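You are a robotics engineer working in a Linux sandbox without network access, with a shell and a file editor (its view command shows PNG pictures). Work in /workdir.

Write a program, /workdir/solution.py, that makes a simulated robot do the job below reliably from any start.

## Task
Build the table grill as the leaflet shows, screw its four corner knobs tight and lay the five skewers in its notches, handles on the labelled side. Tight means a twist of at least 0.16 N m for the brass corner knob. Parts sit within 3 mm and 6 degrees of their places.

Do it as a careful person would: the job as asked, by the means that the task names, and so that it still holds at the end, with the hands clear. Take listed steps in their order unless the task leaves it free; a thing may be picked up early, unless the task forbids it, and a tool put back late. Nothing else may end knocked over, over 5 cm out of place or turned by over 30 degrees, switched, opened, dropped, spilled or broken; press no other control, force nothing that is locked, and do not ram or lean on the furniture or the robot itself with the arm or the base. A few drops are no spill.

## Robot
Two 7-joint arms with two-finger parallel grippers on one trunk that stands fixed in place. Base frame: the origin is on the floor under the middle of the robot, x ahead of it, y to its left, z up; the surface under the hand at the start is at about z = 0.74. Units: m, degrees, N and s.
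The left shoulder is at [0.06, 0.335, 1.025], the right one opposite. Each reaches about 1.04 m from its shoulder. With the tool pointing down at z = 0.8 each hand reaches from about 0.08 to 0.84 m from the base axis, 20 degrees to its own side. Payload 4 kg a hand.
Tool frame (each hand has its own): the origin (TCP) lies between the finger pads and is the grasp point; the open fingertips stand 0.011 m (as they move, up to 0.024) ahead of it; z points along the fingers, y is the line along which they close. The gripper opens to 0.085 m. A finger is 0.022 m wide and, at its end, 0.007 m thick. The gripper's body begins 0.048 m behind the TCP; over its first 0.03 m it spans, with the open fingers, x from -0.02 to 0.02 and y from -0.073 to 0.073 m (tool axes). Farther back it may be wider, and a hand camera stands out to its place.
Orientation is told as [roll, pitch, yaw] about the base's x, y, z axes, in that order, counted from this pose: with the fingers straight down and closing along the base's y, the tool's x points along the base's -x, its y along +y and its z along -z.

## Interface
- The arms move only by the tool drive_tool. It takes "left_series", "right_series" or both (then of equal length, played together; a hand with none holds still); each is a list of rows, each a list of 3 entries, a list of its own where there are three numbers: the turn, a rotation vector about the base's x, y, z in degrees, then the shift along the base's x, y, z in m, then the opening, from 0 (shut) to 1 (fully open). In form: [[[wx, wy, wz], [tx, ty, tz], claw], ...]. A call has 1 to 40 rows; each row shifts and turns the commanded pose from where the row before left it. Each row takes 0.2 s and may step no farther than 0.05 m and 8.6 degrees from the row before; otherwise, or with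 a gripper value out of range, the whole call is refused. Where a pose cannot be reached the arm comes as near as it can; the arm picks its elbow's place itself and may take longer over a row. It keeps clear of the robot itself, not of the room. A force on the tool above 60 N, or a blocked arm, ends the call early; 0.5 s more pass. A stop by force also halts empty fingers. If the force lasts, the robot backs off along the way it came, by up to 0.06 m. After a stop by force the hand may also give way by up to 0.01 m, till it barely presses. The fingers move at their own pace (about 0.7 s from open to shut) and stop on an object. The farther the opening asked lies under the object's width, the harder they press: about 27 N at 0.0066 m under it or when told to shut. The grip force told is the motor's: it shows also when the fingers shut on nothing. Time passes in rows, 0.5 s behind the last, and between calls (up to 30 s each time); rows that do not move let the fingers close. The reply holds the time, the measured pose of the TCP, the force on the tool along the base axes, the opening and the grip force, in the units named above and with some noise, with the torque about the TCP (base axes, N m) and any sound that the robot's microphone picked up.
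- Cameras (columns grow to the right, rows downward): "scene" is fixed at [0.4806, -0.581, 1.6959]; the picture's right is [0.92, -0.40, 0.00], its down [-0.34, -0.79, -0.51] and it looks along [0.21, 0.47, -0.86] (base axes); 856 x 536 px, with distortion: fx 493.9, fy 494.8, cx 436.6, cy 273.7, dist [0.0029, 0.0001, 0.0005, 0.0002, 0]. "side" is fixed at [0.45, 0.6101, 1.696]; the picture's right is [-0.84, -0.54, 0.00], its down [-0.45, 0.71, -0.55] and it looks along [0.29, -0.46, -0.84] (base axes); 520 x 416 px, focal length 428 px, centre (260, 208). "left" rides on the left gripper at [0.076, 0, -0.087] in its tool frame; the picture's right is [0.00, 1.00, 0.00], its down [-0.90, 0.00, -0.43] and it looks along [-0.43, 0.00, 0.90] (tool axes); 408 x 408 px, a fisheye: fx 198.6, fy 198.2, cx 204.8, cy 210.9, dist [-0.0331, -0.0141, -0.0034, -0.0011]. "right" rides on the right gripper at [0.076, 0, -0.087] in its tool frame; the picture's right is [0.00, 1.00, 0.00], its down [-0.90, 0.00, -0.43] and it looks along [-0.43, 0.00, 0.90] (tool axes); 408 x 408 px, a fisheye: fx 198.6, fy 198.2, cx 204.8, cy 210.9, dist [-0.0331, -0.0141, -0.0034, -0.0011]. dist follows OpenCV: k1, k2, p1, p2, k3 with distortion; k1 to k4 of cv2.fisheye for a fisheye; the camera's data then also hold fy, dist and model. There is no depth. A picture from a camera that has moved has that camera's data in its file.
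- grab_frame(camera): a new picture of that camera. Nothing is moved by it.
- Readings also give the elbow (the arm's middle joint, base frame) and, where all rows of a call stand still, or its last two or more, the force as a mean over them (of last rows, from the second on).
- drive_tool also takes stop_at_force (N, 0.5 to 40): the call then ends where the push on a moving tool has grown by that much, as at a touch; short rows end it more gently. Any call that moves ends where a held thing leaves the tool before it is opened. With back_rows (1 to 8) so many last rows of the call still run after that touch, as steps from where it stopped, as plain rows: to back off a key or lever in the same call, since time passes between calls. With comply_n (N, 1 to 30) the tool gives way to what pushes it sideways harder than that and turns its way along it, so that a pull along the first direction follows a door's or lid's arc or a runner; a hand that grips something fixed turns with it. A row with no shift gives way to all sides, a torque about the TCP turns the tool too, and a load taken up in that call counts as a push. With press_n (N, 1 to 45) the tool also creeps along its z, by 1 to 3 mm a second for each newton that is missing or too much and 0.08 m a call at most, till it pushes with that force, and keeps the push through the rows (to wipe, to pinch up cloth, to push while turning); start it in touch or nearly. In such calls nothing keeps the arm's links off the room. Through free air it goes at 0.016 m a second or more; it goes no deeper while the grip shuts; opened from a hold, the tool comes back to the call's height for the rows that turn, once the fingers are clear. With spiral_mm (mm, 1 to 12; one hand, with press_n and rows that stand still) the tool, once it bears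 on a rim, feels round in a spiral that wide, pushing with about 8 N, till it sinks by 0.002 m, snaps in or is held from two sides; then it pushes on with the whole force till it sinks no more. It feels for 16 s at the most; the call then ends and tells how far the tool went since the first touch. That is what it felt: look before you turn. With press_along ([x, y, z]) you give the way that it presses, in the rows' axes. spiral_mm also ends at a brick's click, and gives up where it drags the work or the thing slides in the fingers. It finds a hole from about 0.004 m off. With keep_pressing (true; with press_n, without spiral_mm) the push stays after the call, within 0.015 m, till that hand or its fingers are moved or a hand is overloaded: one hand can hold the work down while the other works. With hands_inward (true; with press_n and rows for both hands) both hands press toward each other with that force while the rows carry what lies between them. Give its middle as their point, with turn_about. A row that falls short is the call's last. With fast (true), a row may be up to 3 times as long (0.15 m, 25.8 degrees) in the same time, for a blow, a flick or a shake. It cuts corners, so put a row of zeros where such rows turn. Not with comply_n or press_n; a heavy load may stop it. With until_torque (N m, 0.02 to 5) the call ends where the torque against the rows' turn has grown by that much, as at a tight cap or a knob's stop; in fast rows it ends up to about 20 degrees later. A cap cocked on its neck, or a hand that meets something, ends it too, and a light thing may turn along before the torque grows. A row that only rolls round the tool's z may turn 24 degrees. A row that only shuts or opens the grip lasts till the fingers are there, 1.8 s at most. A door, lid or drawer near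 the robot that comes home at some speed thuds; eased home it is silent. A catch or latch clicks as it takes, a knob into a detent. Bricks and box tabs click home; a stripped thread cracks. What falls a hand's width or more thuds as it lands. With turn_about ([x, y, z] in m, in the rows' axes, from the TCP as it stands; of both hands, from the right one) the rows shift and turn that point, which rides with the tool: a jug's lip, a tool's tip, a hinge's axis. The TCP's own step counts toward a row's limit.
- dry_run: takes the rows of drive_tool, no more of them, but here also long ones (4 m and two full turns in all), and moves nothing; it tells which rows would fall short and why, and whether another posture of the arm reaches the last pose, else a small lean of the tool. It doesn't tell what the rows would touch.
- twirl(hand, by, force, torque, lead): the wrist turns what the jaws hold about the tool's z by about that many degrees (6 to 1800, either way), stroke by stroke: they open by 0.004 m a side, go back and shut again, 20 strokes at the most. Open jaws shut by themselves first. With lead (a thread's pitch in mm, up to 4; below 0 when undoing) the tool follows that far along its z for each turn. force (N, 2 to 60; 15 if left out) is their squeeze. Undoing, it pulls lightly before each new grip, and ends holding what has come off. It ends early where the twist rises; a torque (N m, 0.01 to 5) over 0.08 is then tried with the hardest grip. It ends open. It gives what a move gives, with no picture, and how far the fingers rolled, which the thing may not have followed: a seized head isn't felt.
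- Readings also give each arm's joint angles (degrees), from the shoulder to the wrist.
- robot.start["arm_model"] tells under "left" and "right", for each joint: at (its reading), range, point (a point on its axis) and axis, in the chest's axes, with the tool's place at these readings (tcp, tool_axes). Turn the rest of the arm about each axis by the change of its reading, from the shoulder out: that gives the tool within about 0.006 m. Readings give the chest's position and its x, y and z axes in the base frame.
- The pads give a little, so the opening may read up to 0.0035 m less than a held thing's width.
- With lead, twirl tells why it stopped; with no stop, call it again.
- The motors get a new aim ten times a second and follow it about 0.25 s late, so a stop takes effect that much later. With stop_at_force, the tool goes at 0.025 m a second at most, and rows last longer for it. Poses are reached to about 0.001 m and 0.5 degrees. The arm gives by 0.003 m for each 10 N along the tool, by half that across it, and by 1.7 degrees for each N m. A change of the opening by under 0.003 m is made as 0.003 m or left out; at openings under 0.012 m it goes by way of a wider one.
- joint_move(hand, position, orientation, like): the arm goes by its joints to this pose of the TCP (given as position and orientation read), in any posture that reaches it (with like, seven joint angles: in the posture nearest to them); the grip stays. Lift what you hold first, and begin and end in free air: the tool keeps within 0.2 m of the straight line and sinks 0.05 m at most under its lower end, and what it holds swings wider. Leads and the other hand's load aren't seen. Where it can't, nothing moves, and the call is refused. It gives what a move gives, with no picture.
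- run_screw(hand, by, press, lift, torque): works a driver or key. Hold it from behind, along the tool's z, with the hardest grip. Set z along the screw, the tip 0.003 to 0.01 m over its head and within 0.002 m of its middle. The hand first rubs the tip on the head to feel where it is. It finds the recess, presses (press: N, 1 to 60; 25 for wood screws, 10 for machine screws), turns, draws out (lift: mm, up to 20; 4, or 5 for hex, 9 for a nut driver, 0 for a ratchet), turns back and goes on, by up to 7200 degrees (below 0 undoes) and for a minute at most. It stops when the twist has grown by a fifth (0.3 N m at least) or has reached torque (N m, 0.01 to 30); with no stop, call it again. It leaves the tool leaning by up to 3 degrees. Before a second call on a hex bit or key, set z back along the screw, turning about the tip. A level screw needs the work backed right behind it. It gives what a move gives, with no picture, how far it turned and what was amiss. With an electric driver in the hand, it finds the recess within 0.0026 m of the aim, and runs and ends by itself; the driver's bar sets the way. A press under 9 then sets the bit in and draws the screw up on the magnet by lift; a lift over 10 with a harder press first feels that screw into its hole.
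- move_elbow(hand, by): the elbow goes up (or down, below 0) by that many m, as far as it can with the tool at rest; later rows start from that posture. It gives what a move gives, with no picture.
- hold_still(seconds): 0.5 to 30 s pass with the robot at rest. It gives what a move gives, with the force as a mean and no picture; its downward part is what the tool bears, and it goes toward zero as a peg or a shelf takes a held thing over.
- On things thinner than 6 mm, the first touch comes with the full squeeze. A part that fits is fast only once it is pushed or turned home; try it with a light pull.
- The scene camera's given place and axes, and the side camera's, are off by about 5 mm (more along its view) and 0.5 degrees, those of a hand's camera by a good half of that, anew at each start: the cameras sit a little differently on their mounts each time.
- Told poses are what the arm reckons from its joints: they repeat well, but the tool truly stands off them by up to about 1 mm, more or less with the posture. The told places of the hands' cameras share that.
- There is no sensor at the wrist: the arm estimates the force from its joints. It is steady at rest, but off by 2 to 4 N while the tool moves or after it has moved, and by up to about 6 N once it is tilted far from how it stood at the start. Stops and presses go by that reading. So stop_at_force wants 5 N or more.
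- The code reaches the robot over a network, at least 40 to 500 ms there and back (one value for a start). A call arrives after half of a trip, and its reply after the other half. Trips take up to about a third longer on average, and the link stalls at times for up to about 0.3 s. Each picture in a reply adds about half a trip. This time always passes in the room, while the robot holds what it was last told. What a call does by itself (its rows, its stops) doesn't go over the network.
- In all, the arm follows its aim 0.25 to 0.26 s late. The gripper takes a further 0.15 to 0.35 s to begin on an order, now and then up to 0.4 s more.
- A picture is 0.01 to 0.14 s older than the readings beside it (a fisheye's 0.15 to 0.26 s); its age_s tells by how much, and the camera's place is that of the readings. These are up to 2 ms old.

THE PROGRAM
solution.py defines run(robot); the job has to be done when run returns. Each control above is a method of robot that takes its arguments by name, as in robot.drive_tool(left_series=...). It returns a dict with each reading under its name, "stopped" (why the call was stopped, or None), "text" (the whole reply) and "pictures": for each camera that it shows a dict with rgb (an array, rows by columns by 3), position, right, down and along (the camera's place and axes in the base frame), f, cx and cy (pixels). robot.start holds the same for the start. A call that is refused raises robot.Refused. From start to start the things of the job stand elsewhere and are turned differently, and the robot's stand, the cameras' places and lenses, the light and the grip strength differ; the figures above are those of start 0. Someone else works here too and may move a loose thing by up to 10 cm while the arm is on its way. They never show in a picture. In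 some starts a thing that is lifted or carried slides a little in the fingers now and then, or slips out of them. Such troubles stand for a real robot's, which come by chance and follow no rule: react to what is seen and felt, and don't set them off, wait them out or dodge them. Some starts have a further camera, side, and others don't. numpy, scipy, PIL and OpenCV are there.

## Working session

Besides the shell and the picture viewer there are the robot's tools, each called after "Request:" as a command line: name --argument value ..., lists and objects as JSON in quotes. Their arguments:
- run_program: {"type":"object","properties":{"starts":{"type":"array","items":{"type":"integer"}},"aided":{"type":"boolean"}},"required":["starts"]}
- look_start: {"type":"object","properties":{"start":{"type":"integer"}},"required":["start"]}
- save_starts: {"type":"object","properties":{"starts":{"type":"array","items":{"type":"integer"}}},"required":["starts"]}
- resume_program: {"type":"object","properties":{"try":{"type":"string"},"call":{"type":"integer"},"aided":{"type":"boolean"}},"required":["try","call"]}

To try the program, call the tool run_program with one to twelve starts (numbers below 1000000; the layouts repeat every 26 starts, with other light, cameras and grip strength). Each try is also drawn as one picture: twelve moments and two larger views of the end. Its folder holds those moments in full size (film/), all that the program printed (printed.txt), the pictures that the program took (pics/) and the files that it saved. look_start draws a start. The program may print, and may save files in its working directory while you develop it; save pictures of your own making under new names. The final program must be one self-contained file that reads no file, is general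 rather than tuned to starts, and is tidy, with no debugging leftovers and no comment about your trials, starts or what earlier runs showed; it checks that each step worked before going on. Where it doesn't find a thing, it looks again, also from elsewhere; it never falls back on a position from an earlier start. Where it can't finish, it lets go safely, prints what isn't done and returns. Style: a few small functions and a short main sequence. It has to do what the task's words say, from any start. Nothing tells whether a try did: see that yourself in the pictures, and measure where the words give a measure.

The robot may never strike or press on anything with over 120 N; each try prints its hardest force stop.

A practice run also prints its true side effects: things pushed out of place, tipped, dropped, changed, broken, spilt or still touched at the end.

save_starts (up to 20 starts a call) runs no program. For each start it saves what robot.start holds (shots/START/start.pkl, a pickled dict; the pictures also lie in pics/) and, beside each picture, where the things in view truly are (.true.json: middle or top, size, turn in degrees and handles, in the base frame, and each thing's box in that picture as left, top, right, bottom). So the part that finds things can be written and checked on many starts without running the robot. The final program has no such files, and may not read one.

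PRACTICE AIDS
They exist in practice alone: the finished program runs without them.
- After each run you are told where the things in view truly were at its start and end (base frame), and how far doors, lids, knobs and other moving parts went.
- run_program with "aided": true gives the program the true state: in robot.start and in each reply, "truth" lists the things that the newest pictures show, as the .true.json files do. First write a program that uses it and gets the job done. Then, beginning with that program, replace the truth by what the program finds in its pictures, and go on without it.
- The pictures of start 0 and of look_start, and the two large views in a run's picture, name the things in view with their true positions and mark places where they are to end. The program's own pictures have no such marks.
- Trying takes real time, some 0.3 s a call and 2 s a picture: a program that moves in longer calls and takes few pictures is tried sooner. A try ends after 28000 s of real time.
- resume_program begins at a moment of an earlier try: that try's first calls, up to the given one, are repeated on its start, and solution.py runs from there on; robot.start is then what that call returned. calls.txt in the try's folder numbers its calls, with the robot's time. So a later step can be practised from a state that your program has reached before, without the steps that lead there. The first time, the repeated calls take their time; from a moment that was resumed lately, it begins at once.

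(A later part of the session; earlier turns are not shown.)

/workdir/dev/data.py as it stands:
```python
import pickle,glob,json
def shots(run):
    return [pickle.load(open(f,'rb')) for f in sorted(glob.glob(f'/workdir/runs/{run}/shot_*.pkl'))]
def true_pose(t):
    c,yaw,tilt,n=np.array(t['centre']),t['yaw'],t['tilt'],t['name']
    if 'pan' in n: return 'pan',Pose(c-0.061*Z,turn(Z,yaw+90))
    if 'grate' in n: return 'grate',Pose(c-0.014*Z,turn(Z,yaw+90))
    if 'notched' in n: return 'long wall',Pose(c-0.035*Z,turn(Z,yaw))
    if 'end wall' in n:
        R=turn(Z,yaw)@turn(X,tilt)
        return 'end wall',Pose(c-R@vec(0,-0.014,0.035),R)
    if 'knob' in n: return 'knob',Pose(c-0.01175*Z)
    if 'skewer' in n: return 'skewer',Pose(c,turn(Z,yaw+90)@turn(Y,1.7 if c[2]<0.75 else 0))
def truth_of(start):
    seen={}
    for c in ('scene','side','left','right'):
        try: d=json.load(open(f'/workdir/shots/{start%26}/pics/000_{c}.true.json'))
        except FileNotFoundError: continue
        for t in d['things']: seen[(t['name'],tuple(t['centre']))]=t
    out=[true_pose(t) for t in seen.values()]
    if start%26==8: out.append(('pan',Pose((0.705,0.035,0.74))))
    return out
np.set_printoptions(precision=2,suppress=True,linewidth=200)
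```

```bash
cd /workdir; cut -c1-170 runs/018_start4/log.txt | grep -v travel | head -230
```

```text
  42 c  3 p10     pan [0.5 0.5 0.5]
 101 c 11 p20     grate [0.6 0.6 0.4 0.4]
 101 c 12 p20     grate [ 0.4  0.4  0.4 -0. ]
 101 c 13 p20   found grate [922. 434. 755.] err [0.5 0.1 0.6] yaw 0.5 tilt 0.6/0.0
 101 c 13 p20   found grate [584. 408. 753.] err [ 0.5  0.5 -0.7] yaw -0.3 tilt 0.4/0.0
 101 c 13 p20     long wall [0.6 0.6]
 101 c 13 p20     long wall [0.6]
 101 c 14 p20   found long wall [671. 245. 778.] err [0.5 0.  0.1] yaw -0.2 tilt 0.3/0.0
 101 c 14 p20   found long wall [671. 297. 777.] err [ 0.9  0.  -0.6] yaw -0.1 tilt 0.4/0.0
 101 c 14 p20     end wall [0.5 0.1]
 101 c 16 p20     end wall [0.8 0.8 0.8 0.1]
 101 c 17 p20   found end wall [540. -46. 780.] err [-1.2 -1.1  1.8] yaw 0.0 tilt 0.7/1.0
 101 c 17 p20   found end wall [552.  81. 761.] err [ 0.3 -0.5 -0.1] yaw -0.3 tilt 35.7/36.0
 101 c 19 p20     knob [0.8 0.6 0.6 0.6 0.3 0. ]
 101 c 19 p20     knob [0.6 0.6 0.6 0.3 0. ]
 101 c 19 p20     knob [0.6 0.6 0.3 0. ]
 101 c 19 p20     knob [0.6 0.3 0. ]
 101 c 19 p20   found knob [ 736. -130.  752.] err [-0.7 -0.7 -0.3] yaw 0.0 tilt 0.0/0.0
 101 c 19 p20   found knob [ 879. -290.  752.] err [ 0.7 -0.  -0.2] yaw 0.0 tilt 0.0/0.0
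 101 c 19 p20   found knob [ 536. -257.  752.] err [-0.2  0.1 -0.2] yaw 0.0 tilt 0.0/0.0
 101 c 19 p20   found knob [ 648. -407.  752.] err [-1.  -0.5 -0.3] yaw 0.0 tilt 0.0/0.0
 101 c 20 p20     skewer [0.5 0.5 0.5 0.4 0.3]
 101 c 20 p20     skewer [0.5 0.5 0.4 0.3]
 101 c 22 p20     skewer [0.5 0.5 0.4 0.4 0.4 0.3]
 101 c 22 p20     skewer [0.5 0.4 0.4 0.4 0.3 0.3]
 101 c 23 p20     skewer [0.4 0.4 0.4 0.3 0.3 0.3]
 101 c 23 p20   found skewer [ 701. -354.  760.] err [ 0.8 -1.   0.2] yaw -0.0 tilt 0.3/0.0
 101 c 23 p20   found skewer [ 698. -310.  759.] err [-1.8 -0.7 -0.5] yaw -0.1 tilt 0.6/0.0
 101 c 23 p20   found skewer [ 699. -267.  760.] err [-1.  -2.   0.1] yaw 0.4 tilt 0.2/0.0
 101 c 23 p20   found skewer [ 699. -266.  761.] err [-1.2 -1.5  0.8] yaw -0.4 tilt 0.7/0.0
 101 c 23 p20   found skewer [ 700. -179.  762.] err [ 0.3 -2.3  1.7] yaw -0.1 tilt 1.9/0.0
 101 c 23 p20 plan grate left 0.8 True [584. 407. 745.] lean 10 slant 0
 122 c 23 p20 !! 122 s: the left arm stopped short: out of reach
 122 c 23 p20 plan grate left 0.8 True [584. 407. 745.] lean 10 slant 0
 134 c 24 p22   refined 0.48 0.46 grate [583. 407. 753.] err [-0.1  0.3 -0.9] yaw -0.4 tilt 0.2/0.0
 134 c 24 p22 plan grate left 0.8 True [583. 407. 745.] lean 10 slant 0
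 138 c 25 p23   refined 0.75 0.58 grate [583. 407. 753.] err [-0.   0.2 -0.9] yaw -0.4 tilt 0.2/0.0
 146 c 25 p23   gap 0.012 short [ 0.7  0.7 -0.6]
 158 c 25 p24     pan 0.76 pan [705.  34. 801.] err [-0.5 -0.9 -0. ] yaw -0.1 tilt 0.0/0.0
 158 c 25 p24   slid [-8.6 -0.7 -0.4  1.1 -0.3  0.3] 0.39
 158 c 25 p24   held grate [713. -15. 809.] err [ 7.4 -0.5 -0.4] yaw 0.0 tilt 1.1/0.0
 158 c 25 p24   line up 0.02 [ 9.  -0.8  1.1 -1.1 -0.4  0.1]
 162 c 26 p25     pan 0.76 pan [705.  34. 801.] err [-0.3 -1.  -0. ] yaw -0.1 tilt 0.0/0.0
 162 c 26 p25   slid [ 0.9 -1.  -9.4  2.5  0.7  0.1] 0.32
 162 c 26 p25   held grate [705. -17. 797.] err [ 8.3 -2.3 -9.6] yaw -0.1 tilt 2.6/1.0
 162 c 26 p25   line up 0.02 [  0.6  -2.9 -10.1  -2.5   0.7   0. ]
 167 c 26 p26     pan 0.78 pan [705.  34. 801.] err [-0.1 -0.7 -0. ] yaw -0.1 tilt 0.0/0.0
 167 c 26 p26   slid [-0.1  1.5  9.  -2.5 -0.5  0. ] 0.33
 167 c 26 p26   held grate [703. -13. 817.] err [ 7.3 -0.1 -0.4] yaw -0.1 tilt 2.8/4.0
 167 c 26 p26   line up 0.02 [-1.3  2.3  9.2  2.7 -0.7  0. ]
 180 c 27 p27     pan 0.78 pan [705.  34. 801.] err [-0.1 -0.8 -0. ] yaw -0.1 tilt 0.0/0.0
 180 c 27 p27   slid [-0.6  0.5 -0.3  0.6  0.6 -0.1] 0.37
 180 c 27 p27   held grate [705. -15. 807.] err [ 6.8 -0.5 -0.4] yaw -0.3 tilt 0.9/1.0
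 180 c 27 p27   line up 0.02 [-0.2  0.1 -0.9 -0.6  0.6 -0.2]
 185 c 27 p28     pan 0.75 pan [705.  34. 801.] err [-0.2 -0.9 -0. ] yaw -0.1 tilt 0.0/0.0
 185 c 27 p28   slid [ 7.4 -0.5  1.7 -0.2  0.  -0.1] 0.34
 185 c 27 p28   held grate [698. -14. 807.] err [-0.1 -0.4 -0.6] yaw -0.4 tilt 0.3/1.0
 185 c 27 p28   line up 0.02 [-6.8  0.5 -0.1  0.2 -0.2 -0.2]
 189 c 28 p29     pan 0.77 pan [705.  34. 801.] err [-0.3 -0.6 -0. ] yaw -0.0 tilt 0.0/0.0
 189 c 28 p29   slid [0.2 0.7 0.1 0.1 0.4 0. ] 0.31
 189 c 28 p29   held grate [704. -14. 808.] err [-0.6 -0.5 -0.4] yaw -0.4 tilt 0.4/1.0
 189 c 28 p29   line up 0.02 [-0.4  0.2  0.1  0.1  0.3 -0.3]
 213 c 28 p31     pan 0.78 pan [705.  34. 801.] err [-0.2 -0.6 -0. ] yaw -0.0 tilt 0.0/0.0
 213 c 29 p31   refined 0.44 0.50 grate [705. -28. 788.] err [ 0.4  0.2 -0. ] yaw -0.0 tilt 0.7/0.0
 213 c 29 p31 misfit grate 0.69
 213 c 29 p31 plan grate left 2.5 True [922. 434. 747.] lean 30 slant 0
 224 c 30 p33 gone grate [0.1 0.1]
 224 c 30 p33 !! 224 s: the grate is not where it was
 237 c 31 p36     grate [0.5 0.4 0.4]
 237 c 31 p36   found grate [931. 510. 754.] err [ 0.3  0.8 -0.2] yaw -0.6 tilt 0.2/0.0
 237 c 32 p36 plan grate left 4.8 False [931. 510. 746.] lean 40 slant 0
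 246 c 33 p38   refined 0.53 0.50 grate [931. 510. 754.] err [0.1 0.6 0.1] yaw -0.6 tilt 0.4/0.0
 246 c 34 p38 plan grate left 4.8 False [931. 510. 746.] lean 40 slant 0
 252 c 35 p39   refined 0.76 0.58 grate [931. 510. 754.] err [0.3 0.6 0.3] yaw -0.6 tilt 0.4/0.0
 262 c 35 p39   gap 0.012 short [-1.1 -0.2  0.4]
 273 c 35 p39 plan grate left 0.3 True [722. 470. 746.] lean 10 slant 0
 281 c 35 p41   refined 0.52 0.46 grate [723. 470. 754.] err [ 0.7  0.7 -0.5] yaw 0.0 tilt 0.1/0.0
 281 c 35 p41 plan grate left 0.3 True [723. 470. 746.] lean 10 slant 0
 285 c 36 p42   refined 0.68 0.54 grate [723. 470. 754.] err [ 0.5  0.7 -0.3] yaw 0.0 tilt 0.1/0.0
 294 c 36 p42   gap 0.012 short [0.2 1.1 0.4]
 304 c 36 p43     pan 0.75 pan [705.  34. 801.] err [-0.1 -0.7 -0. ] yaw -0.0 tilt 0.0/0.0
 304 c 37 p43   slid [-0.1 -1.2 -1.1  0.2  0.3  0.3] 0.42
 304 c 37 p43   held grate [705.  82. 807.] err [-0.2 -0.7 -0.2] yaw 0.1 tilt 0.3/0.0
 304 c 37 p43   line up 0.02 [ 0.  -1.1 -0.7 -0.2 -0.1  0.1]
 324 c 37 p45     pan 0.75 pan [705.  34. 801.] err [-0.1 -0.5 -0. ] yaw -0.1 tilt 0.0/0.0
 324 c 38 p45   refined 0.72 0.56 grate [704.  95. 788.] err [-0.7 -0.6  0.4] yaw -0.1 tilt 0.8/0.0
 324 c 38 p45 misfit grate 0.50
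 324 c 38 p45 plan long wall left 4.5 True [671. 245. 778.] lean 44 slant 0
 333 c 39 p47   refined 0.73 0.60 long wall [670. 245. 779.] err [-0.  -0.4  1.3] yaw 0.0 tilt 0.1/0.0
 333 c 39 p47 plan long wall left 4.5 True [670. 245. 779.] lean 44 slant 0
 339 c 39 p48   refined 0.78 0.64 long wall [669. 244. 781.] err [-1.1 -0.8  2.7] yaw -0.1 tilt 0.4/0.0
 348 c 39 p48   gap 0.002 short [-0.4 -1.2  0.1]
 358 c 39 p48   elbow left [0.471, 0.3529, 1.1129]
 370 c 40 p50     pan 0.74 pan [705.  35. 801.] err [-0.2 -0.5 -0. ] yaw 0.1 tilt 0.0/0.0
 370 c 40 p50   slid [-0.2  1.2 -3.1 -0.2  0.5 -0.1] 0.60
 370 c 40 p50   held long wall [772.  33. 909.] err [-0.3 -0.2  1. ] yaw -0.1 tilt 0.5/1.0
 370 c 40 p50   line up 0.097 [-1.6 -2.  -3.  -0.2 -0.5 -0.3]
 375 c 41 p52     pan 0.73 pan [705.  34. 801.] err [-0.  -0.5 -0. ] yaw 0.2 tilt 0.0/0.0
 375 c 41 p52   slid [ 0.6 -0.2  0.5  0.1 -0.1  0. ] 0.60
 375 c 41 p52   held long wall [769.  34. 912.] err [-0.5  0.5  0.8] yaw -0.2 tilt 0.3/0.0
 375 c 41 p52   line up 0.097 [-0.3  0.7 -0.2  0.3  0.2 -0.4]
 384 c 42 p54     pan 0.72 pan [705.  34. 801.] err [-0.1 -0.6 -0. ] yaw 0.1 tilt 0.0/0.0
 384 c 42 p54   slid [-0.1  0.3  0.1 -0.1  0.2 -0. ] 0.59
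 384 c 42 p54   held long wall [771.  35. 889.] err [-0.5 -0.4  1. ] yaw 0.2 tilt 0.7/1.0
 384 c 42 p54   line up 0.075 [ 0.6 -0.7 -1.  -0.2 -0.6  0.2]
 390 c 43 p56     pan 0.74 pan [705.  35. 801.] err [-0.1 -0.4 -0. ] yaw 0.1 tilt 0.0/0.0
 390 c 43 p56   slid [ 0.3 -0.1 -0.8  0.1 -0.1  0. ] 0.60
 390 c 43 p56   held long wall [769.  34. 890.] err [-0.6  0.1  0.6] yaw -0.3 tilt 0.3/1.0
 390 c 43 p56   line up 0.075 [-0.6  0.7 -0.4  0.3  0.  -0.4]
 395 c 43 p58     pan 0.72 pan [705.  34. 801.] err [-0.1 -0.7 -0. ] yaw 0.1 tilt 0.0/0.0
 395 c 44 p58   slid [-0.1  0.3  0.7 -0.1 -0.   0. ] 0.58
 395 c 44 p58   held long wall [771.  35. 890.] err [-0.2  0.4  0.3] yaw 0.2 tilt 0.1/0.0
 395 c 44 p58   line up 0.075 [ 1.  -1.   0.3 -0.1  0.   0.1]
 406 c 44 p60     pan 0.73 pan [705.  34. 801.] err [-0.1 -0.7 -0. ] yaw 0.1 tilt 0.0/0.0
 406 c 45 p60   slid [-0.4 -0.1 -0.3  0.1  0.1 -0. ] 0.60
 406 c 45 p60   held long wall [769.  33. 882.] err [-0.6 -0.7  0.7] yaw -0.0 tilt 0.3/0.0
 406 c 45 p60   feet [67.4 66.1] [-0.8  0.5  0.7  0.2 -0.3 -0.1] [-1.6, 0.8, -0.4]
 427 c 45 p63     pan 0.73 pan [705.  35. 801.] err [-0.3 -0.4 -0. ] yaw 0.0 tilt 0.0/0.0
 427 c 46 p63   refined 0.72 0.70 long wall [770.  35. 815.] err [-0.4 -0.3  0.4] yaw 0.1 tilt 0.1/0.0
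 427 c 46 p63 misfit long wall 0.16
 427 c 46 p63 plan long wall left 0.2 True [671. 297. 777.] lean 0 slant 0
 435 c 47 p65   refined 0.60 0.54 long wall [670. 297. 778.] err [-0.3  0.3  0.1] yaw -0.1 tilt 0.2/0.0
 435 c 47 p65 plan long wall left 0.2 True [670. 297. 778.] lean 0 slant 0
 440 c 48 p66   refined 0.80 0.61 long wall [670. 297. 778.] err [-0.2  0.1  0.1] yaw -0.2 tilt 0.1/0.0
 448 c 48 p66   gap 0.002 short [-0.4  0.2  0.4]
 462 c 48 p68     pan 0.67 pan [705.  35. 801.] err [-0.1  0.  -0. ] yaw -0.1 tilt 0.0/0.0
 462 c 49 p68   slid [-0.1 -0.1 -3.9  0.1 -0.3 -0.1] 0.50
 462 c 49 p68   held long wall [640.  34. 908.] err [-0.5  0.3  0.5] yaw -0.2 tilt 0.5/0.0
 462 c 49 p68   line up 0.097 [-1.1  0.6 -4.4  0.3  0.4 -0.1]
 467 c 49 p70     pan 0.67 pan [705.  35. 801.] err [-0.1 -0.3 -0. ] yaw -0.1 tilt 0.0/0.0
 467 c 49 p70   slid [-0.5  0.1 -0.7 -0.1  0.1  0. ] 0.56
 467 c 49 p70   held long wall [640.  35. 912.] err [-0.6  0.1  0.9] yaw -0.2 tilt 0.4/0.0
 467 c 49 p70   line up 0.097 [ 0.3 -0.8 -0.1 -0.4  0.  -0. ]
 477 c 50 p72     pan 0.69 pan [705.  35. 801.] err [-0.2 -0.3 -0. ] yaw -0.1 tilt 0.0/0.0
 477 c 50 p72   slid [ 0.2 -0.2 -0.1  0.1 -0.1 -0.1] 0.56
 477 c 50 p72   held long wall [640.  35. 890.] err [-0.6  0.2  1.1] yaw -0.2 tilt 0.5/0.0
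 477 c 50 p72   line up 0.075 [ 0.  -0.6  0.1 -0.   0.5 -0.1]
 482 c 51 p74     pan 0.70 pan [705.  35. 801.] err [-0.4 -0.2 -0. ] yaw -0.2 tilt 0.0/0.0
 482 c 51 p74   slid [ 0.1  0.1  0.1  0.1 -0.   0.1] 0.56
 482 c 51 p74   held long wall [640.  36. 890.] err [-0.6  0.7  1.4] yaw -0.2 tilt 0.2/0.0
 482 c 51 p74   line up 0.075 [ 0.6 -0.8  0.4 -0.2  0.  -0. ]
 487 c 51 p76     pan 0.69 pan [705.  35. 801.] err [-0.1 -0.2 -0. ] yaw -0.2 tilt 0.0/0.0
 487 c 52 p76   slid [ 0.3 -0.1 -0.1  0.   0.1 -0. ] 0.55
 487 c 52 p76   held long wall [640.  35. 890.] err [0.2 0.6 0.8] yaw -0.2 tilt 0.4/0.0
 487 c 52 p76   line up 0.075 [-0.7 -0.3 -0.2  0.   0.4 -0. ]
 498 c 52 p78     pan 0.69 pan [705.  35. 801.] err [-0.2 -0.2 -0. ] yaw -0.1 tilt 0.0/0.0
 498 c 53 p78   slid [-0.1 -0.1  0.5 -0.  -0.   0. ] 0.54
 498 c 53 p78   held long wall [639.  35. 882.] err [-0.7  0.4  1. ] yaw -0.2 tilt 0.1/0.0
 498 c 53 p78   feet [67.1 66.8] [ 0.5  0.4  1.  -0.1 -0.1 -0.1] [-0.5, 1.3, -2.4]
 519 c 53 p81     pan 0.69 pan [704.  35. 801.] err [-0.6 -0.5 -0. ] yaw -0.1 tilt 0.0/0.0
 519 c 54 p81   refined 0.55 0.59 long wall [640.  35. 816.] err [-0.5  0.2  0.9] yaw -0.1 tilt 0.1/0.0
 519 c 54 p81 misfit long wall 0.46
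 519 c 54 p81 plan end wall right 0.8 True [554. -46. 780.] lean 15 slant 0
 530 c 54 p83   refined 0.31 0.39 end wall [540. -46. 779.] err [-0.6 -0.9  0.6] yaw 0.0 tilt 0.8/1.0
 530 c 55 p83 plan end wall right 0.8 True [554. -46. 779.] lean 15 slant 0
 536 c 55 p84   refined 0.54 0.42 end wall [540. -46. 779.] err [-0.9 -0.9  1. ] yaw 0.1 tilt 0.2/1.0
 545 c 55 p84   gap 0.002 short [ 0.  -0.1  0.5]
 558 c 56 p86     pan 0.71 pan [705.  34. 801.] err [-0.  -0.7 -0. ] yaw 0.1 tilt 0.0/0.0
 558 c 56 p86   slid [ 2.6 -0.8 -4.2 -0.5 -0.8 -0.1] 0.82
 558 c 56 p86   held end wall [ 703. -110.  907.] err [-0.  -1.5  0.2] yaw -0.4 tilt 1.4/1.0
 558 c 56 p86   line up 0.097 [-1.3  0.5 -4.6  0.6 -1.2 -0.4]
 563 c 57 p88     pan 0.72 pan [705.  34. 801.] err [ 0.3 -0.6 -0. ] yaw 0.1 tilt 0.0/0.0
 563 c 57 p88   slid [-0.3  0.1 -0.1 -0.1 -0.1 -0.1] 0.81
 563 c 57 p88   held end wall [ 705. -109.  912.] err [ 0.2 -0.6 -0.2] yaw 0.1 tilt 0.2/1.0
 563 c 57 p88   line up 0.097 [-0.3  1.1 -0.1  0.1  0.1  0. ]
 572 c 57 p90     pan 0.71 pan [705.  34. 801.] err [-0.3 -0.7 -0. ] yaw -0.0 tilt 0.0/0.0
 572 c 58 p90   slid [ 0.7  0.   0.4  0.1 -0.  -0. ] 0.80
 572 c 58 p90   held end wall [ 705. -110.  890.] err [-0.6 -0.9  0.5] yaw 0.1 tilt 0.3/1.0
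 572 c 58 p90   line up 0.075 [ 0.5 -0.2  0.5  0.1  0.3  0.1]
 577 c 58 p92     pan 0.70 pan [705.  34. 801.] err [-0.  -0.6 -0. ] yaw 0.1 tilt 0.0/0.0
 577 c 58 p92   slid [-0.3 -0.  -0.2 -0.1 -0.  -0. ] 0.81
 577 c 58 p92   held end wall [ 705. -110.  889.] err [-0.3 -0.5  0.1] yaw 0.1 tilt 0.4/1.0
 577 c 58 p92   line up 0.075 [-0.6  0.2 -0.9  0.1  0.3  0. ]
 582 c 59 p94     pan 0.69 pan [705.  35. 801.] err [ 0.1 -0.5 -0. ] yaw 0.1 tilt 0.0/0.0
 582 c 59 p94   slid [-0.9  0.7 -1.   0.2 -0.1  0.3] 0.81
 582 c 59 p94   held end wall [ 706. -109.  890.] err [ 0.7 -1.2  0.5] yaw 0.2 tilt 0.3/0.0
 582 c 59 p94   line up 0.075 [ 0.3  0.4 -0.4  0.3  0.   0.2]
 593 c 59 p96     pan 0.68 pan [705.  34. 801.] err [-0.1 -0.6 -0. ] yaw 0.0 tilt 0.0/0.0
 593 c 60 p96   slid [ 0.5 -0.7  1.1 -0.2  0.3 -0.3] 0.81
 593 c 60 p96   held end wall [ 704. -110.  883.] err [-0.7 -1.   0.8] yaw -0.4 tilt 0.1/1.0
 593 c 60 p96   feet [67.7 67.8] [-0.6 -0.3  1.8  0.1  0.1 -0.4] [0.1, 1.0, -1.9]
 612 c 61 p99     pan 0.68 pan [705.  34. 801.] err [-0.1 -0.9 -0. ] yaw 0.0 tilt 0.0/0.0
 612 c 61 p99   refined 0.15 0.73 end wall [ 705. -111.  816.] err [-0.8 -1.7  0.6] yaw 0.1 tilt 0.8/0.0
 612 c 61 p99 misfit end wall 0.59
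 612 c 62 p99 plan end wall left 0.3 True [545.  73. 769.] lean 15 slant 0
 624 c 62 p101   refined 0.65 0.75 end wall [552.  81. 760.] err [-0.1 -0.7 -0.6] yaw -0.4 tilt 35.5/36.0
 624 c 62 p101 plan end wall left 0.3 True [545.  72. 769.] lean 15 slant 0
 629 c 63 p102   refined 0.92 0.79 end wall [552.  81. 761.] err [-0.  -0.7 -0.4] yaw -0.5 tilt 35.1/36.0
 637 c 63 p102   gap 0.002 short [ 0.6 -0.   0.7]
 650 c 63 p104     pan 0.63 pan [705.  33. 801.] err [ 0.3 -1.6 -0. ] yaw -0.1 tilt 0.0/0.0
 650 c 64 p104   slid [ 0.8 -0.5 -0.6 -0.4 -0.4 -0.2] 0.81
 650 c 64 p104   held end wall [704. 178. 911.] err [-0.   0.9 -0.8] yaw 0.0 tilt 0.4/1.0
 650 c 64 p104   line up 0.097 [ 1.5 -0.7 -0.9 -0.4 -0.   0.1]
 659 c 64 p106     pan 0.61 pan [705.  33. 801.] err [ 0.2 -1.6 -0. ] yaw -0.0 tilt 0.0/0.0
 659 c 64 p106   slid [ 0.1  0.3 -0.4 -0.   0.2  0.1] 0.81
 659 c 64 p106   held end wall [705. 177. 890.] err [ 0.1  0.4 -1. ] yaw 0.0 tilt 0.5/1.0
 659 c 64 p106   line up 0.075 [ 0.4 -0.3 -0.1 -0.4 -0.3  0.1]
 670 c 65 p108     pan 0.61 pan [705.  33. 801.] err [ 0.2 -1.7 -0. ] yaw -0.0 tilt 0.0/0.0
 670 c 65 p108   slid [ 0.2 -0.3 -0.   0.1 -0.1  0.2] 0.77
 670 c 65 p108   held end wall [705. 178. 882.] err [ 0.5 -0.2 -1.5] yaw -0.4 tilt 0.3/0.0
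 670 c 65 p108   feet [66.3 66.7] [-0.2 -0.6  0.5 -0.2  0.2 -0.3] [-0.3, 1.9, -1.5]
 690 c 66 p111     pan 0.53 pan [705.  34. 801.] err [-0.1 -1.1 -0. ] yaw -0.1 tilt 0.0/0.0
 690 c 66 p111   refined 0.54 0.66 end wall [700. 178. 815.] err [-4.9 -0.6 -0.4] yaw -0.1 tilt 1.2/1.0
 690 c 66 p111 misfit end wall 2.13
 690 c 67 p111 plan end wall left 0.3 True [700. 164. 815.] lean 15 slant 0
 700 c 67 p113   refined 0.79 0.67 end wall [702. 178. 815.] err [-3.  -0.6 -0.1] yaw -0.1 tilt 0.9/1.0
 700 c 68 p113 plan end wall left 0.3 True [702. 164. 815.] lean 15 slant 0
 705 c 68 p114   refined 0.62 0.68 end wall [701. 178. 815.] err [-4.1 -0.6 -0.4] yaw -0.1 tilt 1.0/1.0
 714 c 68 p114   gap 0.002 short [ 0.8 -0.  -0. ]
 725 c 68 p116     pan 0.62 pan [705.  34. 801.] err [ 0.2 -1.5 -0. ] yaw -0.0 tilt 0.0/0.0
 725 c 69 p116   slid [-3.1 -1.4 -1.4 -0.4 -0.5 -0.1] 0.76
 725 c 69 p116   held end wall [709. 177. 911.] err [-0.4 -1.  -0.6] yaw -0.2 tilt 0.5/0.0
 725 c 69 p116   line up 0.097 [-3.6  0.4 -0.7 -0.1  0.5 -0.2]
 730 c 69 p118     pan 0.63 pan [705.  34. 801.] err [ 0.2 -1.2 -0. ] yaw 0.0 tilt 0.0/0.0
 730 c 70 p118   slid [ 0.3 -0.  -0.3 -0.1 -0.4 -0. ] 0.75
 730 c 70 p118   held end wall [705. 177. 912.] err [-0.4 -0.8 -0.4] yaw -0.2 tilt 0.6/1.0
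 730 c 70 p118   line up 0.097 [ 0.4  0.7 -0.3  0.2  0.5 -0.2]
 739 c 70 p120     pan 0.62 pan [705.  34. 801.] err [ 0.1 -1.4 -0. ] yaw 0.0 tilt 0.0/0.0
 739 c 71 p120   slid [-0.1  0.3  0.2 -0.1  0.3 -0.1] 0.79
 739 c 71 p120   held end wall [705. 178. 890.] err [-0.1 -0.8 -0.1] yaw -0.3 tilt 0.3/1.0
 739 c 71 p120   line up 0.075 [ 0.3 -0.5 -0.   0.2 -0.2 -0.3]
 745 c 71 p122     pan 0.59 pan [705.  33. 801.] err [ 0.1 -1.6 -0. ] yaw -0.0 tilt 0.0/0.0
 745 c 71 p122   slid [-0.   0.7 -0.3  0.2  0.   0.2] 0.83
 745 c 71 p122   held end wall [705. 178. 889.] err [ 0.3  0.  -0.7] yaw -0.9 tilt 0.4/1.0
 745 c 71 p122   line up 0.075 [-0.2 -0.4 -0.6  0.4  0.1  0.1]
 750 c 72 p124     pan 0.59 pan [705.  33. 801.] err [ 0.2 -1.7 -0. ] yaw -0.0 tilt 0.0/0.0
 750 c 72 p124   slid [-0.2  0.1 -0.3  0.  -0.   0.3] 0.83
 750 c 72 p124   held end wall [705. 178. 889.] err [-0.5  0.6 -1.8] yaw -0.2 tilt 0.2/1.0
 750 c 72 p124   line up 0.075 [-0.3 -0.3 -0.9 -0.   0.2 -0.1]
 761 c 72 p126     pan 0.63 pan [705.  34. 801.] err [ 0.2 -1.  -0. ] yaw -0.0 tilt 0.0/0.0
```

```bash
cd /workdir; cut -c1-170 runs/018_start0/log.txt | tail -n +30
```

```text
  88 c 14 p20     long wall [0.5]
  88 c 14 p20   found long wall [670. 297. 777.] err [ 0.1 -0.2 -0.7] yaw 0.1 tilt 0.3/0.0
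  88 c 14 p20   found long wall [670. 245. 778.] err [ 0.3  0.1 -0.2] yaw -0.1 tilt 0.2/0.0
  88 c 18 p20     end wall [0.8 0.8 0.8 0.8 0.1 0.1]
  88 c 18 p20     end wall [ 0.8  0.1  0.   0.  -0. ]
  88 c 18 p20   found end wall [561.  93. 761.] err [-1.1 -0.5 -0.1] yaw -0.2 tilt 35.6/36.0
  88 c 18 p20   found end wall [546. -60. 761.] err [-0.5  0.3  0.3] yaw -0.5 tilt 35.2/36.0
  88 c 20 p20     knob [ 0.6  0.6  0.6  0.6  0.2 -0.1]
  88 c 20 p20     knob [ 0.6  0.6  0.6  0.2 -0.1]
  88 c 20 p20     knob [ 0.6  0.6  0.2 -0.1]
  88 c 20 p20     knob [ 0.6  0.2 -0.1]
  88 c 20 p20   found knob [ 539. -207.  752.] err [-1.3  0.5 -0.2] yaw 0.0 tilt 0.0/0.0
  88 c 20 p20   found knob [ 541. -334.  752.] err [-0.8  0.6 -0.2] yaw 0.0 tilt 0.0/0.0
  88 c 20 p20   found knob [ 492. -362.  756.] err [-0.4  1.2  3.6] yaw 0.0 tilt 0.0/0.0
  88 c 20 p20   found knob [ 878. -113.  752.] err [ 0.8 -0.4  0. ] yaw 0.0 tilt 0.0/0.0
  88 c 21 p20     skewer [ 0.5  0.4  0.4  0.3 -0.2]
  88 c 23 p20     skewer [0.5 0.5 0.4 0.4 0.4 0.4]
  88 c 24 p20     skewer [0.4 0.4 0.4 0.4 0.4 0.4]
  88 c 24 p20     skewer [0.5 0.4 0.4 0.4 0.4 0.4]
  88 c 25 p20     skewer [0.4 0.4 0.4 0.4 0.4 0.4]
  88 c 25 p20   found skewer [ 700. -265.  762.] err [-0.5 -0.3  2.1] yaw -0.0 tilt 0.0/0.0
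  88 c 25 p20   found skewer [ 653. -414.  759.] err [-3.3  4.  13.8] yaw 2.4 tilt 5.8/2.0
  88 c 25 p20   found skewer [ 699. -221.  766.] err [-1.4 -0.2  6. ] yaw 0.2 tilt 1.9/0.0
  88 c 25 p20   found skewer [ 700. -221.  759.] err [-0.   0.1 -1.4] yaw 0.4 tilt 0.9/0.0
  88 c 25 p20   found skewer [ 653. -414.  756.] err [-2.8  3.7 11.1] yaw 2.3 tilt 4.5/2.0
  88 c 25 p20 plan grate left 0.4 True [621. 429. 746.] lean 10 slant 0
  88 c 25 p20     travel left 3 1 0.006 0.036
 116 c 25 p21     travel left 1 0 0.010 0.040
 120 c 25 p22   refined 0.40 0.59 grate [619. 428. 754.] err [-1.5 -0.8  0. ] yaw -0.5 tilt 0.3/0.0
 120 c 26 p22 plan grate left 0.4 True [619. 428. 746.] lean 10 slant 0
 120 c 26 p22     travel left 1 0 0.003 0.033
 122 c 26 p23   refined 0.62 0.60 grate [619. 429. 754.] err [-1.4 -0.4 -0.1] yaw -0.4 tilt 0.4/0.0
 129 c 26 p23   gap 0.0119 short [0.4 0.3 0.3]
 132 c 26 p23     travel left 5 3 -0.008 0.011
 140 c 27 p24     pan 0.62 pan [704.  33. 801.] err [-1.  -1.8  0. ] yaw -0.1 tilt 0.0/0.0
 140 c 27 p24   slid [ 0.7 -0.9 -0.5  0.6  0.3  0.3] 0.39
 140 c 27 p24   held grate [704. -15. 807.] err [-1.4 -0.8 -1. ] yaw 0.4 tilt 0.9/1.0
 140 c 27 p24   line up 0.02 [-0.6  0.9 -0.5 -0.6  0.7  0.5]
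 143 c 27 p25     pan 0.64 pan [704.  34. 801.] err [-1.3 -1.3  0. ] yaw -0.1 tilt 0.0/0.0
 143 c 27 p25   slid [-0.1  0.1  0.7 -0.2  0.   0. ] 0.33
 143 c 27 p25   held grate [705. -15. 809.] err [-1.5 -0.3 -0.2] yaw -0.1 tilt 0.1/0.0
 143 c 27 p25   line up 0.02 [ 0.9 -0.1  1.3 -0.1  0.1 -0.1]
 153 c 27 p25     travel left 1 0 0.000 0.028
 154 c 27 p26     travel left 1 0 0.014 0.044
 158 c 28 p27     pan 0.66 pan [704.  35. 801.] err [-1.  -0.3  0. ] yaw 0.0 tilt 0.0/0.0
 158 c 28 p27   refined 0.70 0.66 grate [704. -26. 787.] err [-2.5  0.6 -0.6] yaw -0.2 tilt 0.4/0.0
 158 c 28 p27 misfit grate 0.23
 158 c 28 p27 plan grate left 2.6 True [927. 383. 746.] lean 30 slant 0
 158 c 28 p27     travel left 4 2 0.005 0.035
 164 c 28 p28     travel left 1 0 0.008 0.038
 168 c 29 p29   refined 0.73 0.68 grate [927. 383. 754.] err [-0.7 -0.7  0.2] yaw 0.4 tilt 0.4/0.0
 168 c 29 p29 plan grate left 2.7 True [927. 383. 746.] lean 30 slant 0
 168 c 29 p29     travel left 1 0 0.003 0.033
 171 c 29 p30   refined 0.75 0.71 grate [927. 383. 754.] err [-0.6 -0.8  0.2] yaw 0.4 tilt 0.4/0.0
 178 c 29 p30   gap 0.0119 short [-0.2 -0.3  0.8]
 180 c 30 p30     travel left 5 3 -0.008 0.011
 182 c 30 p30 !! 182 s: the left arm stopped short: stopped in row 5 (left hand): the arm was blocked; the commanded pose is now the measured one
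 184 c 30 p30     travel left 1 0 -0.000 0.023
 191 c 30 p30 plan grate left 0.1 True [723. 522. 753.] lean 10 slant 0
 191 c 30 p30     travel left 1 0 0.000 0.026
 192 c 30 p31     travel left 1 0 0.004 0.034
 196 c 31 p32   refined 0.42 0.55 grate [724. 526. 754.] err [-0.2 -0.8 -0. ] yaw 0.2 tilt 0.3/0.0
 196 c 31 p32 plan grate left 0.3 True [724. 526. 746.] lean 10 slant 0
 196 c 31 p32     travel left 1 0 0.006 0.036
 198 c 31 p33   refined 0.70 0.59 grate [724. 526. 754.] err [-0.3 -0.9 -0.2] yaw 0.3 tilt 0.3/0.0
 205 c 31 p33   gap 0.0119 short [ 0.4 -0.7 -0.1]
 207 c 32 p33     travel left 5 3 -0.008 0.011
 215 c 32 p34     pan 0.74 pan [704.  34. 801.] err [-0.9 -1.1 -0. ] yaw 0.0 tilt 0.0/0.0
 215 c 32 p34   slid [ 0.7 -1.6 -8.2 -4.8  2.1 -0.1] 0.52
 215 c 32 p34   held grate [703.  85. 800.] err [-0.7 -0.1 -9. ] yaw 0.8 tilt 5.3/1.0
 215 c 32 p34   line up 0.02 [-1.5  3.1 -7.4  4.6  2.6  0.7]
 219 c 32 p35     pan 0.65 pan [704.  34. 801.] err [-1.3 -1.1  0. ] yaw -0.1 tilt 0.0/0.0
 219 c 32 p35   slid [ 1.1 -2.  -8.3 -3.9  2.1 -1.2] 0.46
 219 c 32 p35   held grate [703.  83. 799.] err [ -1.9  -0.9 -16.7] yaw -0.3 tilt 4.7/5.0
 219 c 32 p35   line up 0.02 [-1.2  1.1 -8.2  4.   2.4 -0.3]
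 222 c 33 p36     pan 0.64 pan [704.  34. 801.] err [-1.2 -1.   0. ] yaw 0.0 tilt 0.0/0.0
 222 c 33 p36   slid [-5.7 -4.9 -4.1 -5.4 -4.5 -1.6] 0.42
 222 c 33 p36   held grate [714.  82. 806.] err [ 8.7 -2.2 -9.7] yaw 0.4 tilt 7.4/5.0
 222 c 33 p36   line up 0.02 [11.1  0.2 -1.1  5.6 -4.8  0.6]
 233 c 33 p36     travel left 1 0 -0.000 0.030
 235 c 33 p37     travel left 1 0 0.006 0.036
 239 c 34 p38     pan 0.51 pan [704.  34. 801.] err [-0.5 -1.1  0. ] yaw -0.2 tilt 0.0/0.0
 239 c 34 p38   refined 0.74 0.61 grate [697.  94. 787.] err [-0.5 -0.8  1.6] yaw -1.0 tilt 6.8/10.0
 239 c 34 p38 misfit grate 3.86
 239 c 34 p38 plan grate left 0.1 True [697.  94. 779.] lean 10 slant 0
 239 c 34 p38     travel left 1 0 0.018 0.048
 242 c 34 p39     travel left 1 0 0.005 0.035
 245 c 35 p40   refined 0.74 0.76 grate [698.  94. 784.] err [-0.4 -0.7 -0.6] yaw -0.1 tilt 9.5/10.0
 245 c 35 p40 plan grate left 0.2 True [696.  94. 776.] lean 10 slant 0
 245 c 35 p40     travel left 1 0 -0.000 0.030
 248 c 35 p41   refined 0.71 0.72 grate [697.  95. 784.] err [-0.6 -0.4 -0.6] yaw -0.0 tilt 9.4/10.0
 255 c 35 p41   gap 0.0119 short [ 0.2  0.8 -0.4]
 257 c 36 p41     travel left 1 0 0.000 0.005
 261 c 36 p42     pan 0.70 pan [703.  33. 801.] err [-1.5 -1.6  0. ] yaw -0.1 tilt 0.0/0.0
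 261 c 36 p42   slid [-5.7 -2.   0.2 -0.3 -0.1 -0.1] 0.34
 261 c 36 p42   held grate [710.  80. 808.] err [ 5.2 -0.7  0.3] yaw -0.2 tilt 0.5/1.0
 261 c 36 p42   line up 0.02 [ 6.6 -2.   0.8  0.3  0.3 -0.1]
 264 c 36 p43     pan 0.72 pan [704.  34. 801.] err [-1.2 -0.9  0. ] yaw 0.0 tilt 0.0/0.0
 264 c 36 p43   slid [ 0.8  0.6 -0.8  0.3  0.1  0. ] 0.41
 264 c 36 p43   held grate [703.  82. 807.] err [ 4.4 -0.5 -0.4] yaw 0.3 tilt 0.1/0.0
 264 c 36 p43   line up 0.02 [-0.4 -0.6 -0.9 -0.   0.1  0.2]
 276 c 37 p44     pan 0.69 pan [704.  34. 801.] err [-1.  -0.8  0. ] yaw 0.0 tilt 0.0/0.0
 276 c 37 p44   slid [ 4.8 -0.3  1.5 -0.5  2.8  0. ] 0.44
 276 c 37 p44   held grate [699.  83. 808.] err [-1.4 -1.  -0.5] yaw -0.0 tilt 2.8/3.0
 276 c 37 p44   line up 0.02 [-6.  -0.1  1.   0.3  2.8 -0.1]
 279 c 37 p45     pan 0.66 pan [704.  34. 801.] err [-0.8 -0.8  0. ] yaw 0.0 tilt 0.0/0.0
 279 c 37 p45   slid [-0.1 -1.4 -8.5 -4.5  0.2 -1.1] 0.51
 279 c 37 p45   held grate [706.  84. 799.] err [-0.3 -0.1 -8.1] yaw -0.1 tilt 4.6/0.0
 279 c 37 p45   line up 0.02 [ 1.5  1.8 -8.6  4.6  0.2 -0.1]
 283 c 37 p46     pan 0.64 pan [704.  35. 801.] err [-1.4 -0.3  0. ] yaw 0.0 tilt 0.0/0.0
 283 c 38 p46   slid [-4.2  1.4  3.8  4.1 -4.4 -0.5] 0.37
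 283 c 38 p46   held grate [709.  83. 813.] err [ 5.4 -0.5 -3.4] yaw -0.5 tilt 5.9/5.0
 283 c 38 p46   line up 0.02 [ 7.  -1.1  5.1 -3.7 -4.5 -0.7]
 298 c 38 p46     travel left 1 0 -0.001 0.027
 300 c 38 p47     travel left 1 0 -0.003 0.027
 305 c 38 p48     pan 0.54 pan [705.  34. 801.] err [-0.5 -1.1  0. ] yaw -0.1 tilt 0.0/0.0
 305 c 39 p48   refined 0.70 0.58 grate [699.  94. 784.] err [-0.1 -0.9 -0.7] yaw 0.1 tilt 9.3/10.0
 305 c 39 p48 misfit grate 3.73
 305 c 39 p48 plan grate left 0.2 True [698.  94. 776.] lean 10 slant 0
 305 c 39 p48     travel left 1 0 0.016 0.046
 307 c 39 p49     travel left 1 0 0.003 0.033
 311 c 39 p50   refined 0.64 0.56 grate [699.  95. 784.] err [-0.1 -0.3 -0.7] yaw -0.0 tilt 9.3/10.0
 311 c 39 p50 plan grate left 0.2 True [698.  95. 776.] lean 10 slant 0
 311 c 39 p50     travel left 1 0 -0.002 0.028
 314 c 40 p51   refined 0.73 0.62 grate [699.  95. 785.] err [-0.3 -0.3 -0.5] yaw 0.0 tilt 9.3/10.0
 321 c 40 p51   gap 0.0119 short [ 0.9  0.9 -0.2]
 323 c 40 p51     travel left 1 0 0.000 0.005
 327 c 40 p52     pan 0.73 pan [704.  34. 801.] err [-1.  -0.9  0. ] yaw 0.0 tilt 0.0/0.0
 327 c 40 p52   slid [ 1.2 -1.4 -3.   0.1  0.1 -0.4] 0.42
 327 c 40 p52   held grate [703.  81. 805.] err [-1.8 -1.1 -1.9] yaw -0.1 tilt 0.4/1.0
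 327 c 40 p52   line up 0.02 [-0.7 -2.3 -2.7 -0.3  0.3 -0.7]
 331 c 41 p53     pan 0.70 pan [704.  34. 801.] err [-0.8 -1.2  0. ] yaw 0.0 tilt 0.0/0.0
 331 c 41 p53   slid [ -20.3   18.7 -125.2    3.7    2.6   -3.8] -0.40
 331 c 41 p53   held grate [712.  82. 774.] err [  7.5  -0.2 -33.3] yaw 14.5 tilt 6.8/1.0
 331 c 41 p53   line up 0.02 [ 11.3  -1.5 -45.4  -2.7   2.7  -4.6]
 336 c 41 p54     pan 0.48 pan [704.  34. 801.] err [-1.2 -1.4  0. ] yaw 0.1 tilt 0.0/0.0
```

View /workdir/runs/018_start4/film.png

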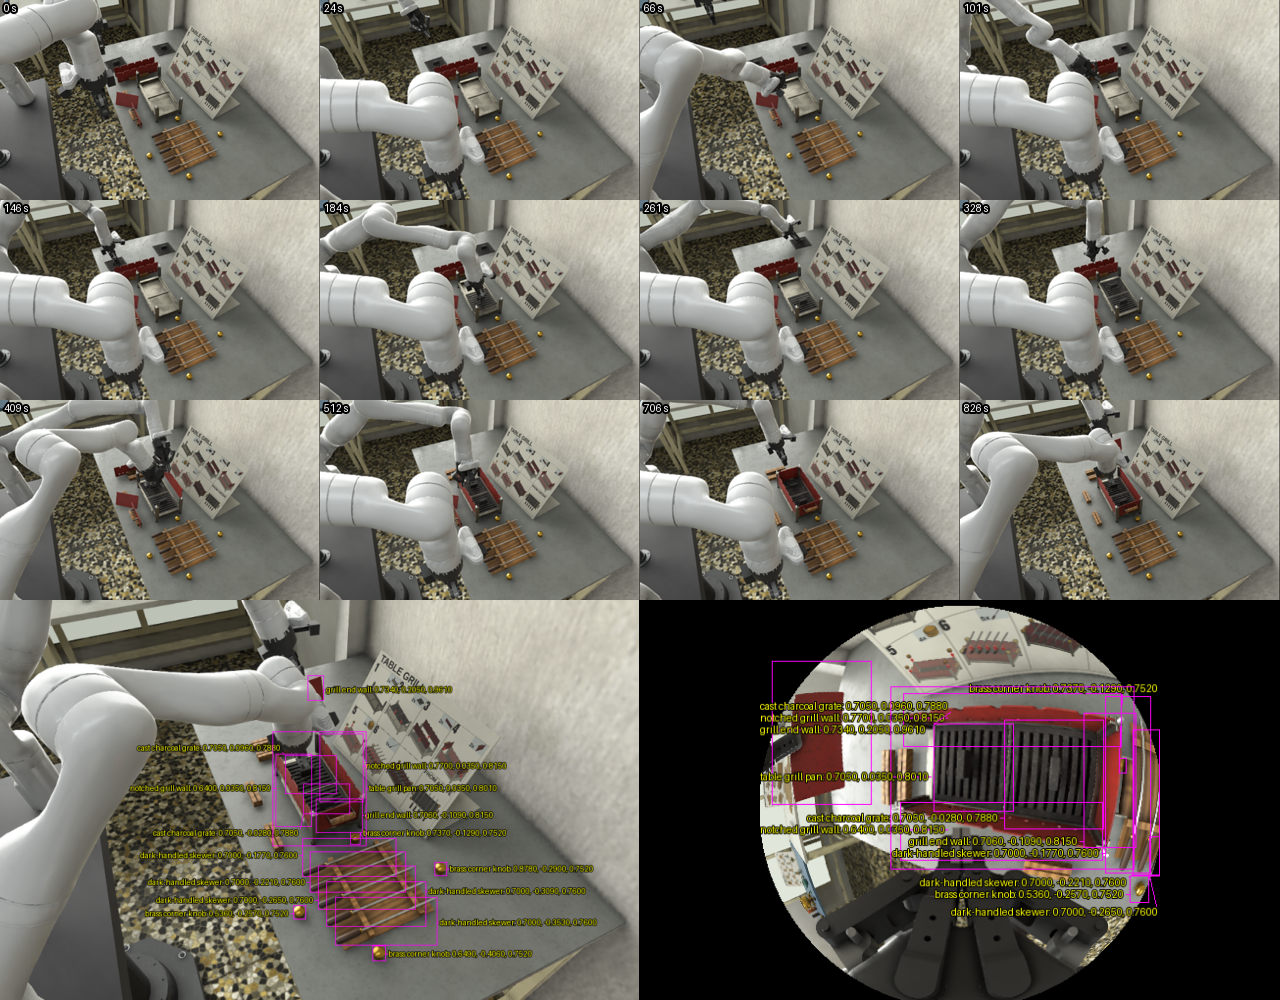

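```bash
cd /workdir; ls runs/018_start0 | head -5; ls runs/018_start0 | tail -8; grep -n "" runs/018_start0/calls.txt | sed -n 100,116p | cut -c1-400; echo; grep -n "reach" runs/018_start4/calls.txt | cut -c1-600; cat dev/offline.py
```

```text
calls.txt
film
film.png
log.txt
p001.pkl
p050.pkl
p051.pkl
p052.pkl
p053.pkl
p054.pkl
pics
printed.txt
solution.py
100:100 195.6 s grab_frame
101:101 198.4 s drive_tool
102:102 198.4 s grab_frame
103:103 200.2 s drive_tool
104:104 201.2 s drive_tool
105:105 202.1 s drive_tool
106:106 204.1 s drive_tool
107:107 205.3 s drive_tool
108:108 207.2 s drive_tool
109:109 212.3 s drive_tool
110:110 213.3 s drive_tool
111:111 214.2 s drive_tool
112:112 215.2 s drive_tool
113:113 215.3 s grab_frame
114:114 216.9 s drive_tool
115:115 217.9 s drive_tool
116:116 218.9 s drive_tool

import sys,time,types; sys.path.insert(0,'/workdir/dev'); import vw
for f in ('a_geometry','b_parts','c_vision'): exec(open(f'/workdir/src/{f}.py').read())
exec(open('/workdir/dev/data.py').read())
import os; DEBUG=os.environ.get('D')
def note(level,*a):
    if DEBUG: print('   ',*a)
KINDS={k.name:k for k in (PAN,GRATE,LONG_WALL,END_WALL,KNOB,SKEWER)}
class FakeArm:
    def __init__(s,name): s.name=name; s.eye=Pose(); s.gap=0.0; s.white=None; s.bias=0*X
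def views_of(run):
    arms={n:FakeArm(n) for n in ('left','right')}; V=[]
    for tag,c,pic,st in shots(run):
        if c in arms:
            arms[c].gap=st[c+'_finger_gap']; v=View(pic,arms[c],np.zeros((0,4))); v.tag=tag; v.truth=st.get('truth'); V.append(v)
    for a in arms.values():
        if any(v.arm is a for v in V): a.white=table_colour([v for v in V if v.arm is a])
    return list(arms.values()),V
def places(x0,x1,y0,y1,step=0.004): 
    xs,ys=np.arange(x0,x1,step),np.arange(y0,y1,step); return grid(xs,ys,[TABLE]).reshape(len(xs),len(ys),3)
NOTHING=Solids(Pose(np.zeros((1,3))),np.zeros((1,3)))
def draw(view,things,scale=2):
    im=cv2.resize(np.ascontiguousarray(view.rgb[:,:,::-1]),None,fx=scale,fy=scale,interpolation=cv2.INTER_CUBIC)
    for k,p in things:
        q=k.patches[:,:3]*MM; P=np.vstack([k.edges[:,0],np.reshape(k.marks,(-1,7))[:,:3]*MM]) if k.edge_boxes else np.vstack([q[np.abs(dot(unit(k.patches[:,3:6]),unit(p.inv()@view.camera.p-q)))<0.3],k.line_points])
        for u in view.project(p@P): cv2.circle(im,tuple(((u+0.5)*scale-0.5).round().astype(int).tolist()),0,(0,255,0),-1)
    return im

def calibrated(s):
    arms,V=views_of(f'017_start{s}'); T=[p for n,p in truth_of(s) if n=='pan'][0]
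    try: d=pickle.load(open(f'/workdir/tmp/cal_{s}.pkl','rb'))
    except FileNotFoundError:
        d=[]
        for a in arms: q=calibrate(a,T,[v for v in V if v.arm is a],NOTHING); d.append((a.eye,T.p-q.p))
        pickle.dump(d,open(f'/workdir/tmp/cal_{s}.pkl','wb'))
    for a,(e,b) in zip(arms,d): a.eye,a.bias=e,b
    return arms,V,T
def err(thing,s):
    k=thing.kind; c=[p for n,p in truth_of(s) if n==k.name]; T=min(c,key=lambda p:norm(p@k.spot-thing.pose@k.spot))
    tw=(T@Pose(k.spot)).twist_to(thing.pose@Pose.join([k.twins[i]@k.same for i in range(len(k.twins))])@Pose(k.spot)); i=(norm(tw)+0.1*(np.arange(len(tw))>=len(k.same))).argmin()
    return tw[i],i//len(k.same)

def errs(f,s):
    return ' '.join('%.0f/%.0f%s'%(norm(e[:3]),norm(e[3:]),'T%d'%i if i else '') for e,i in [err(t,s) for t in f])
```

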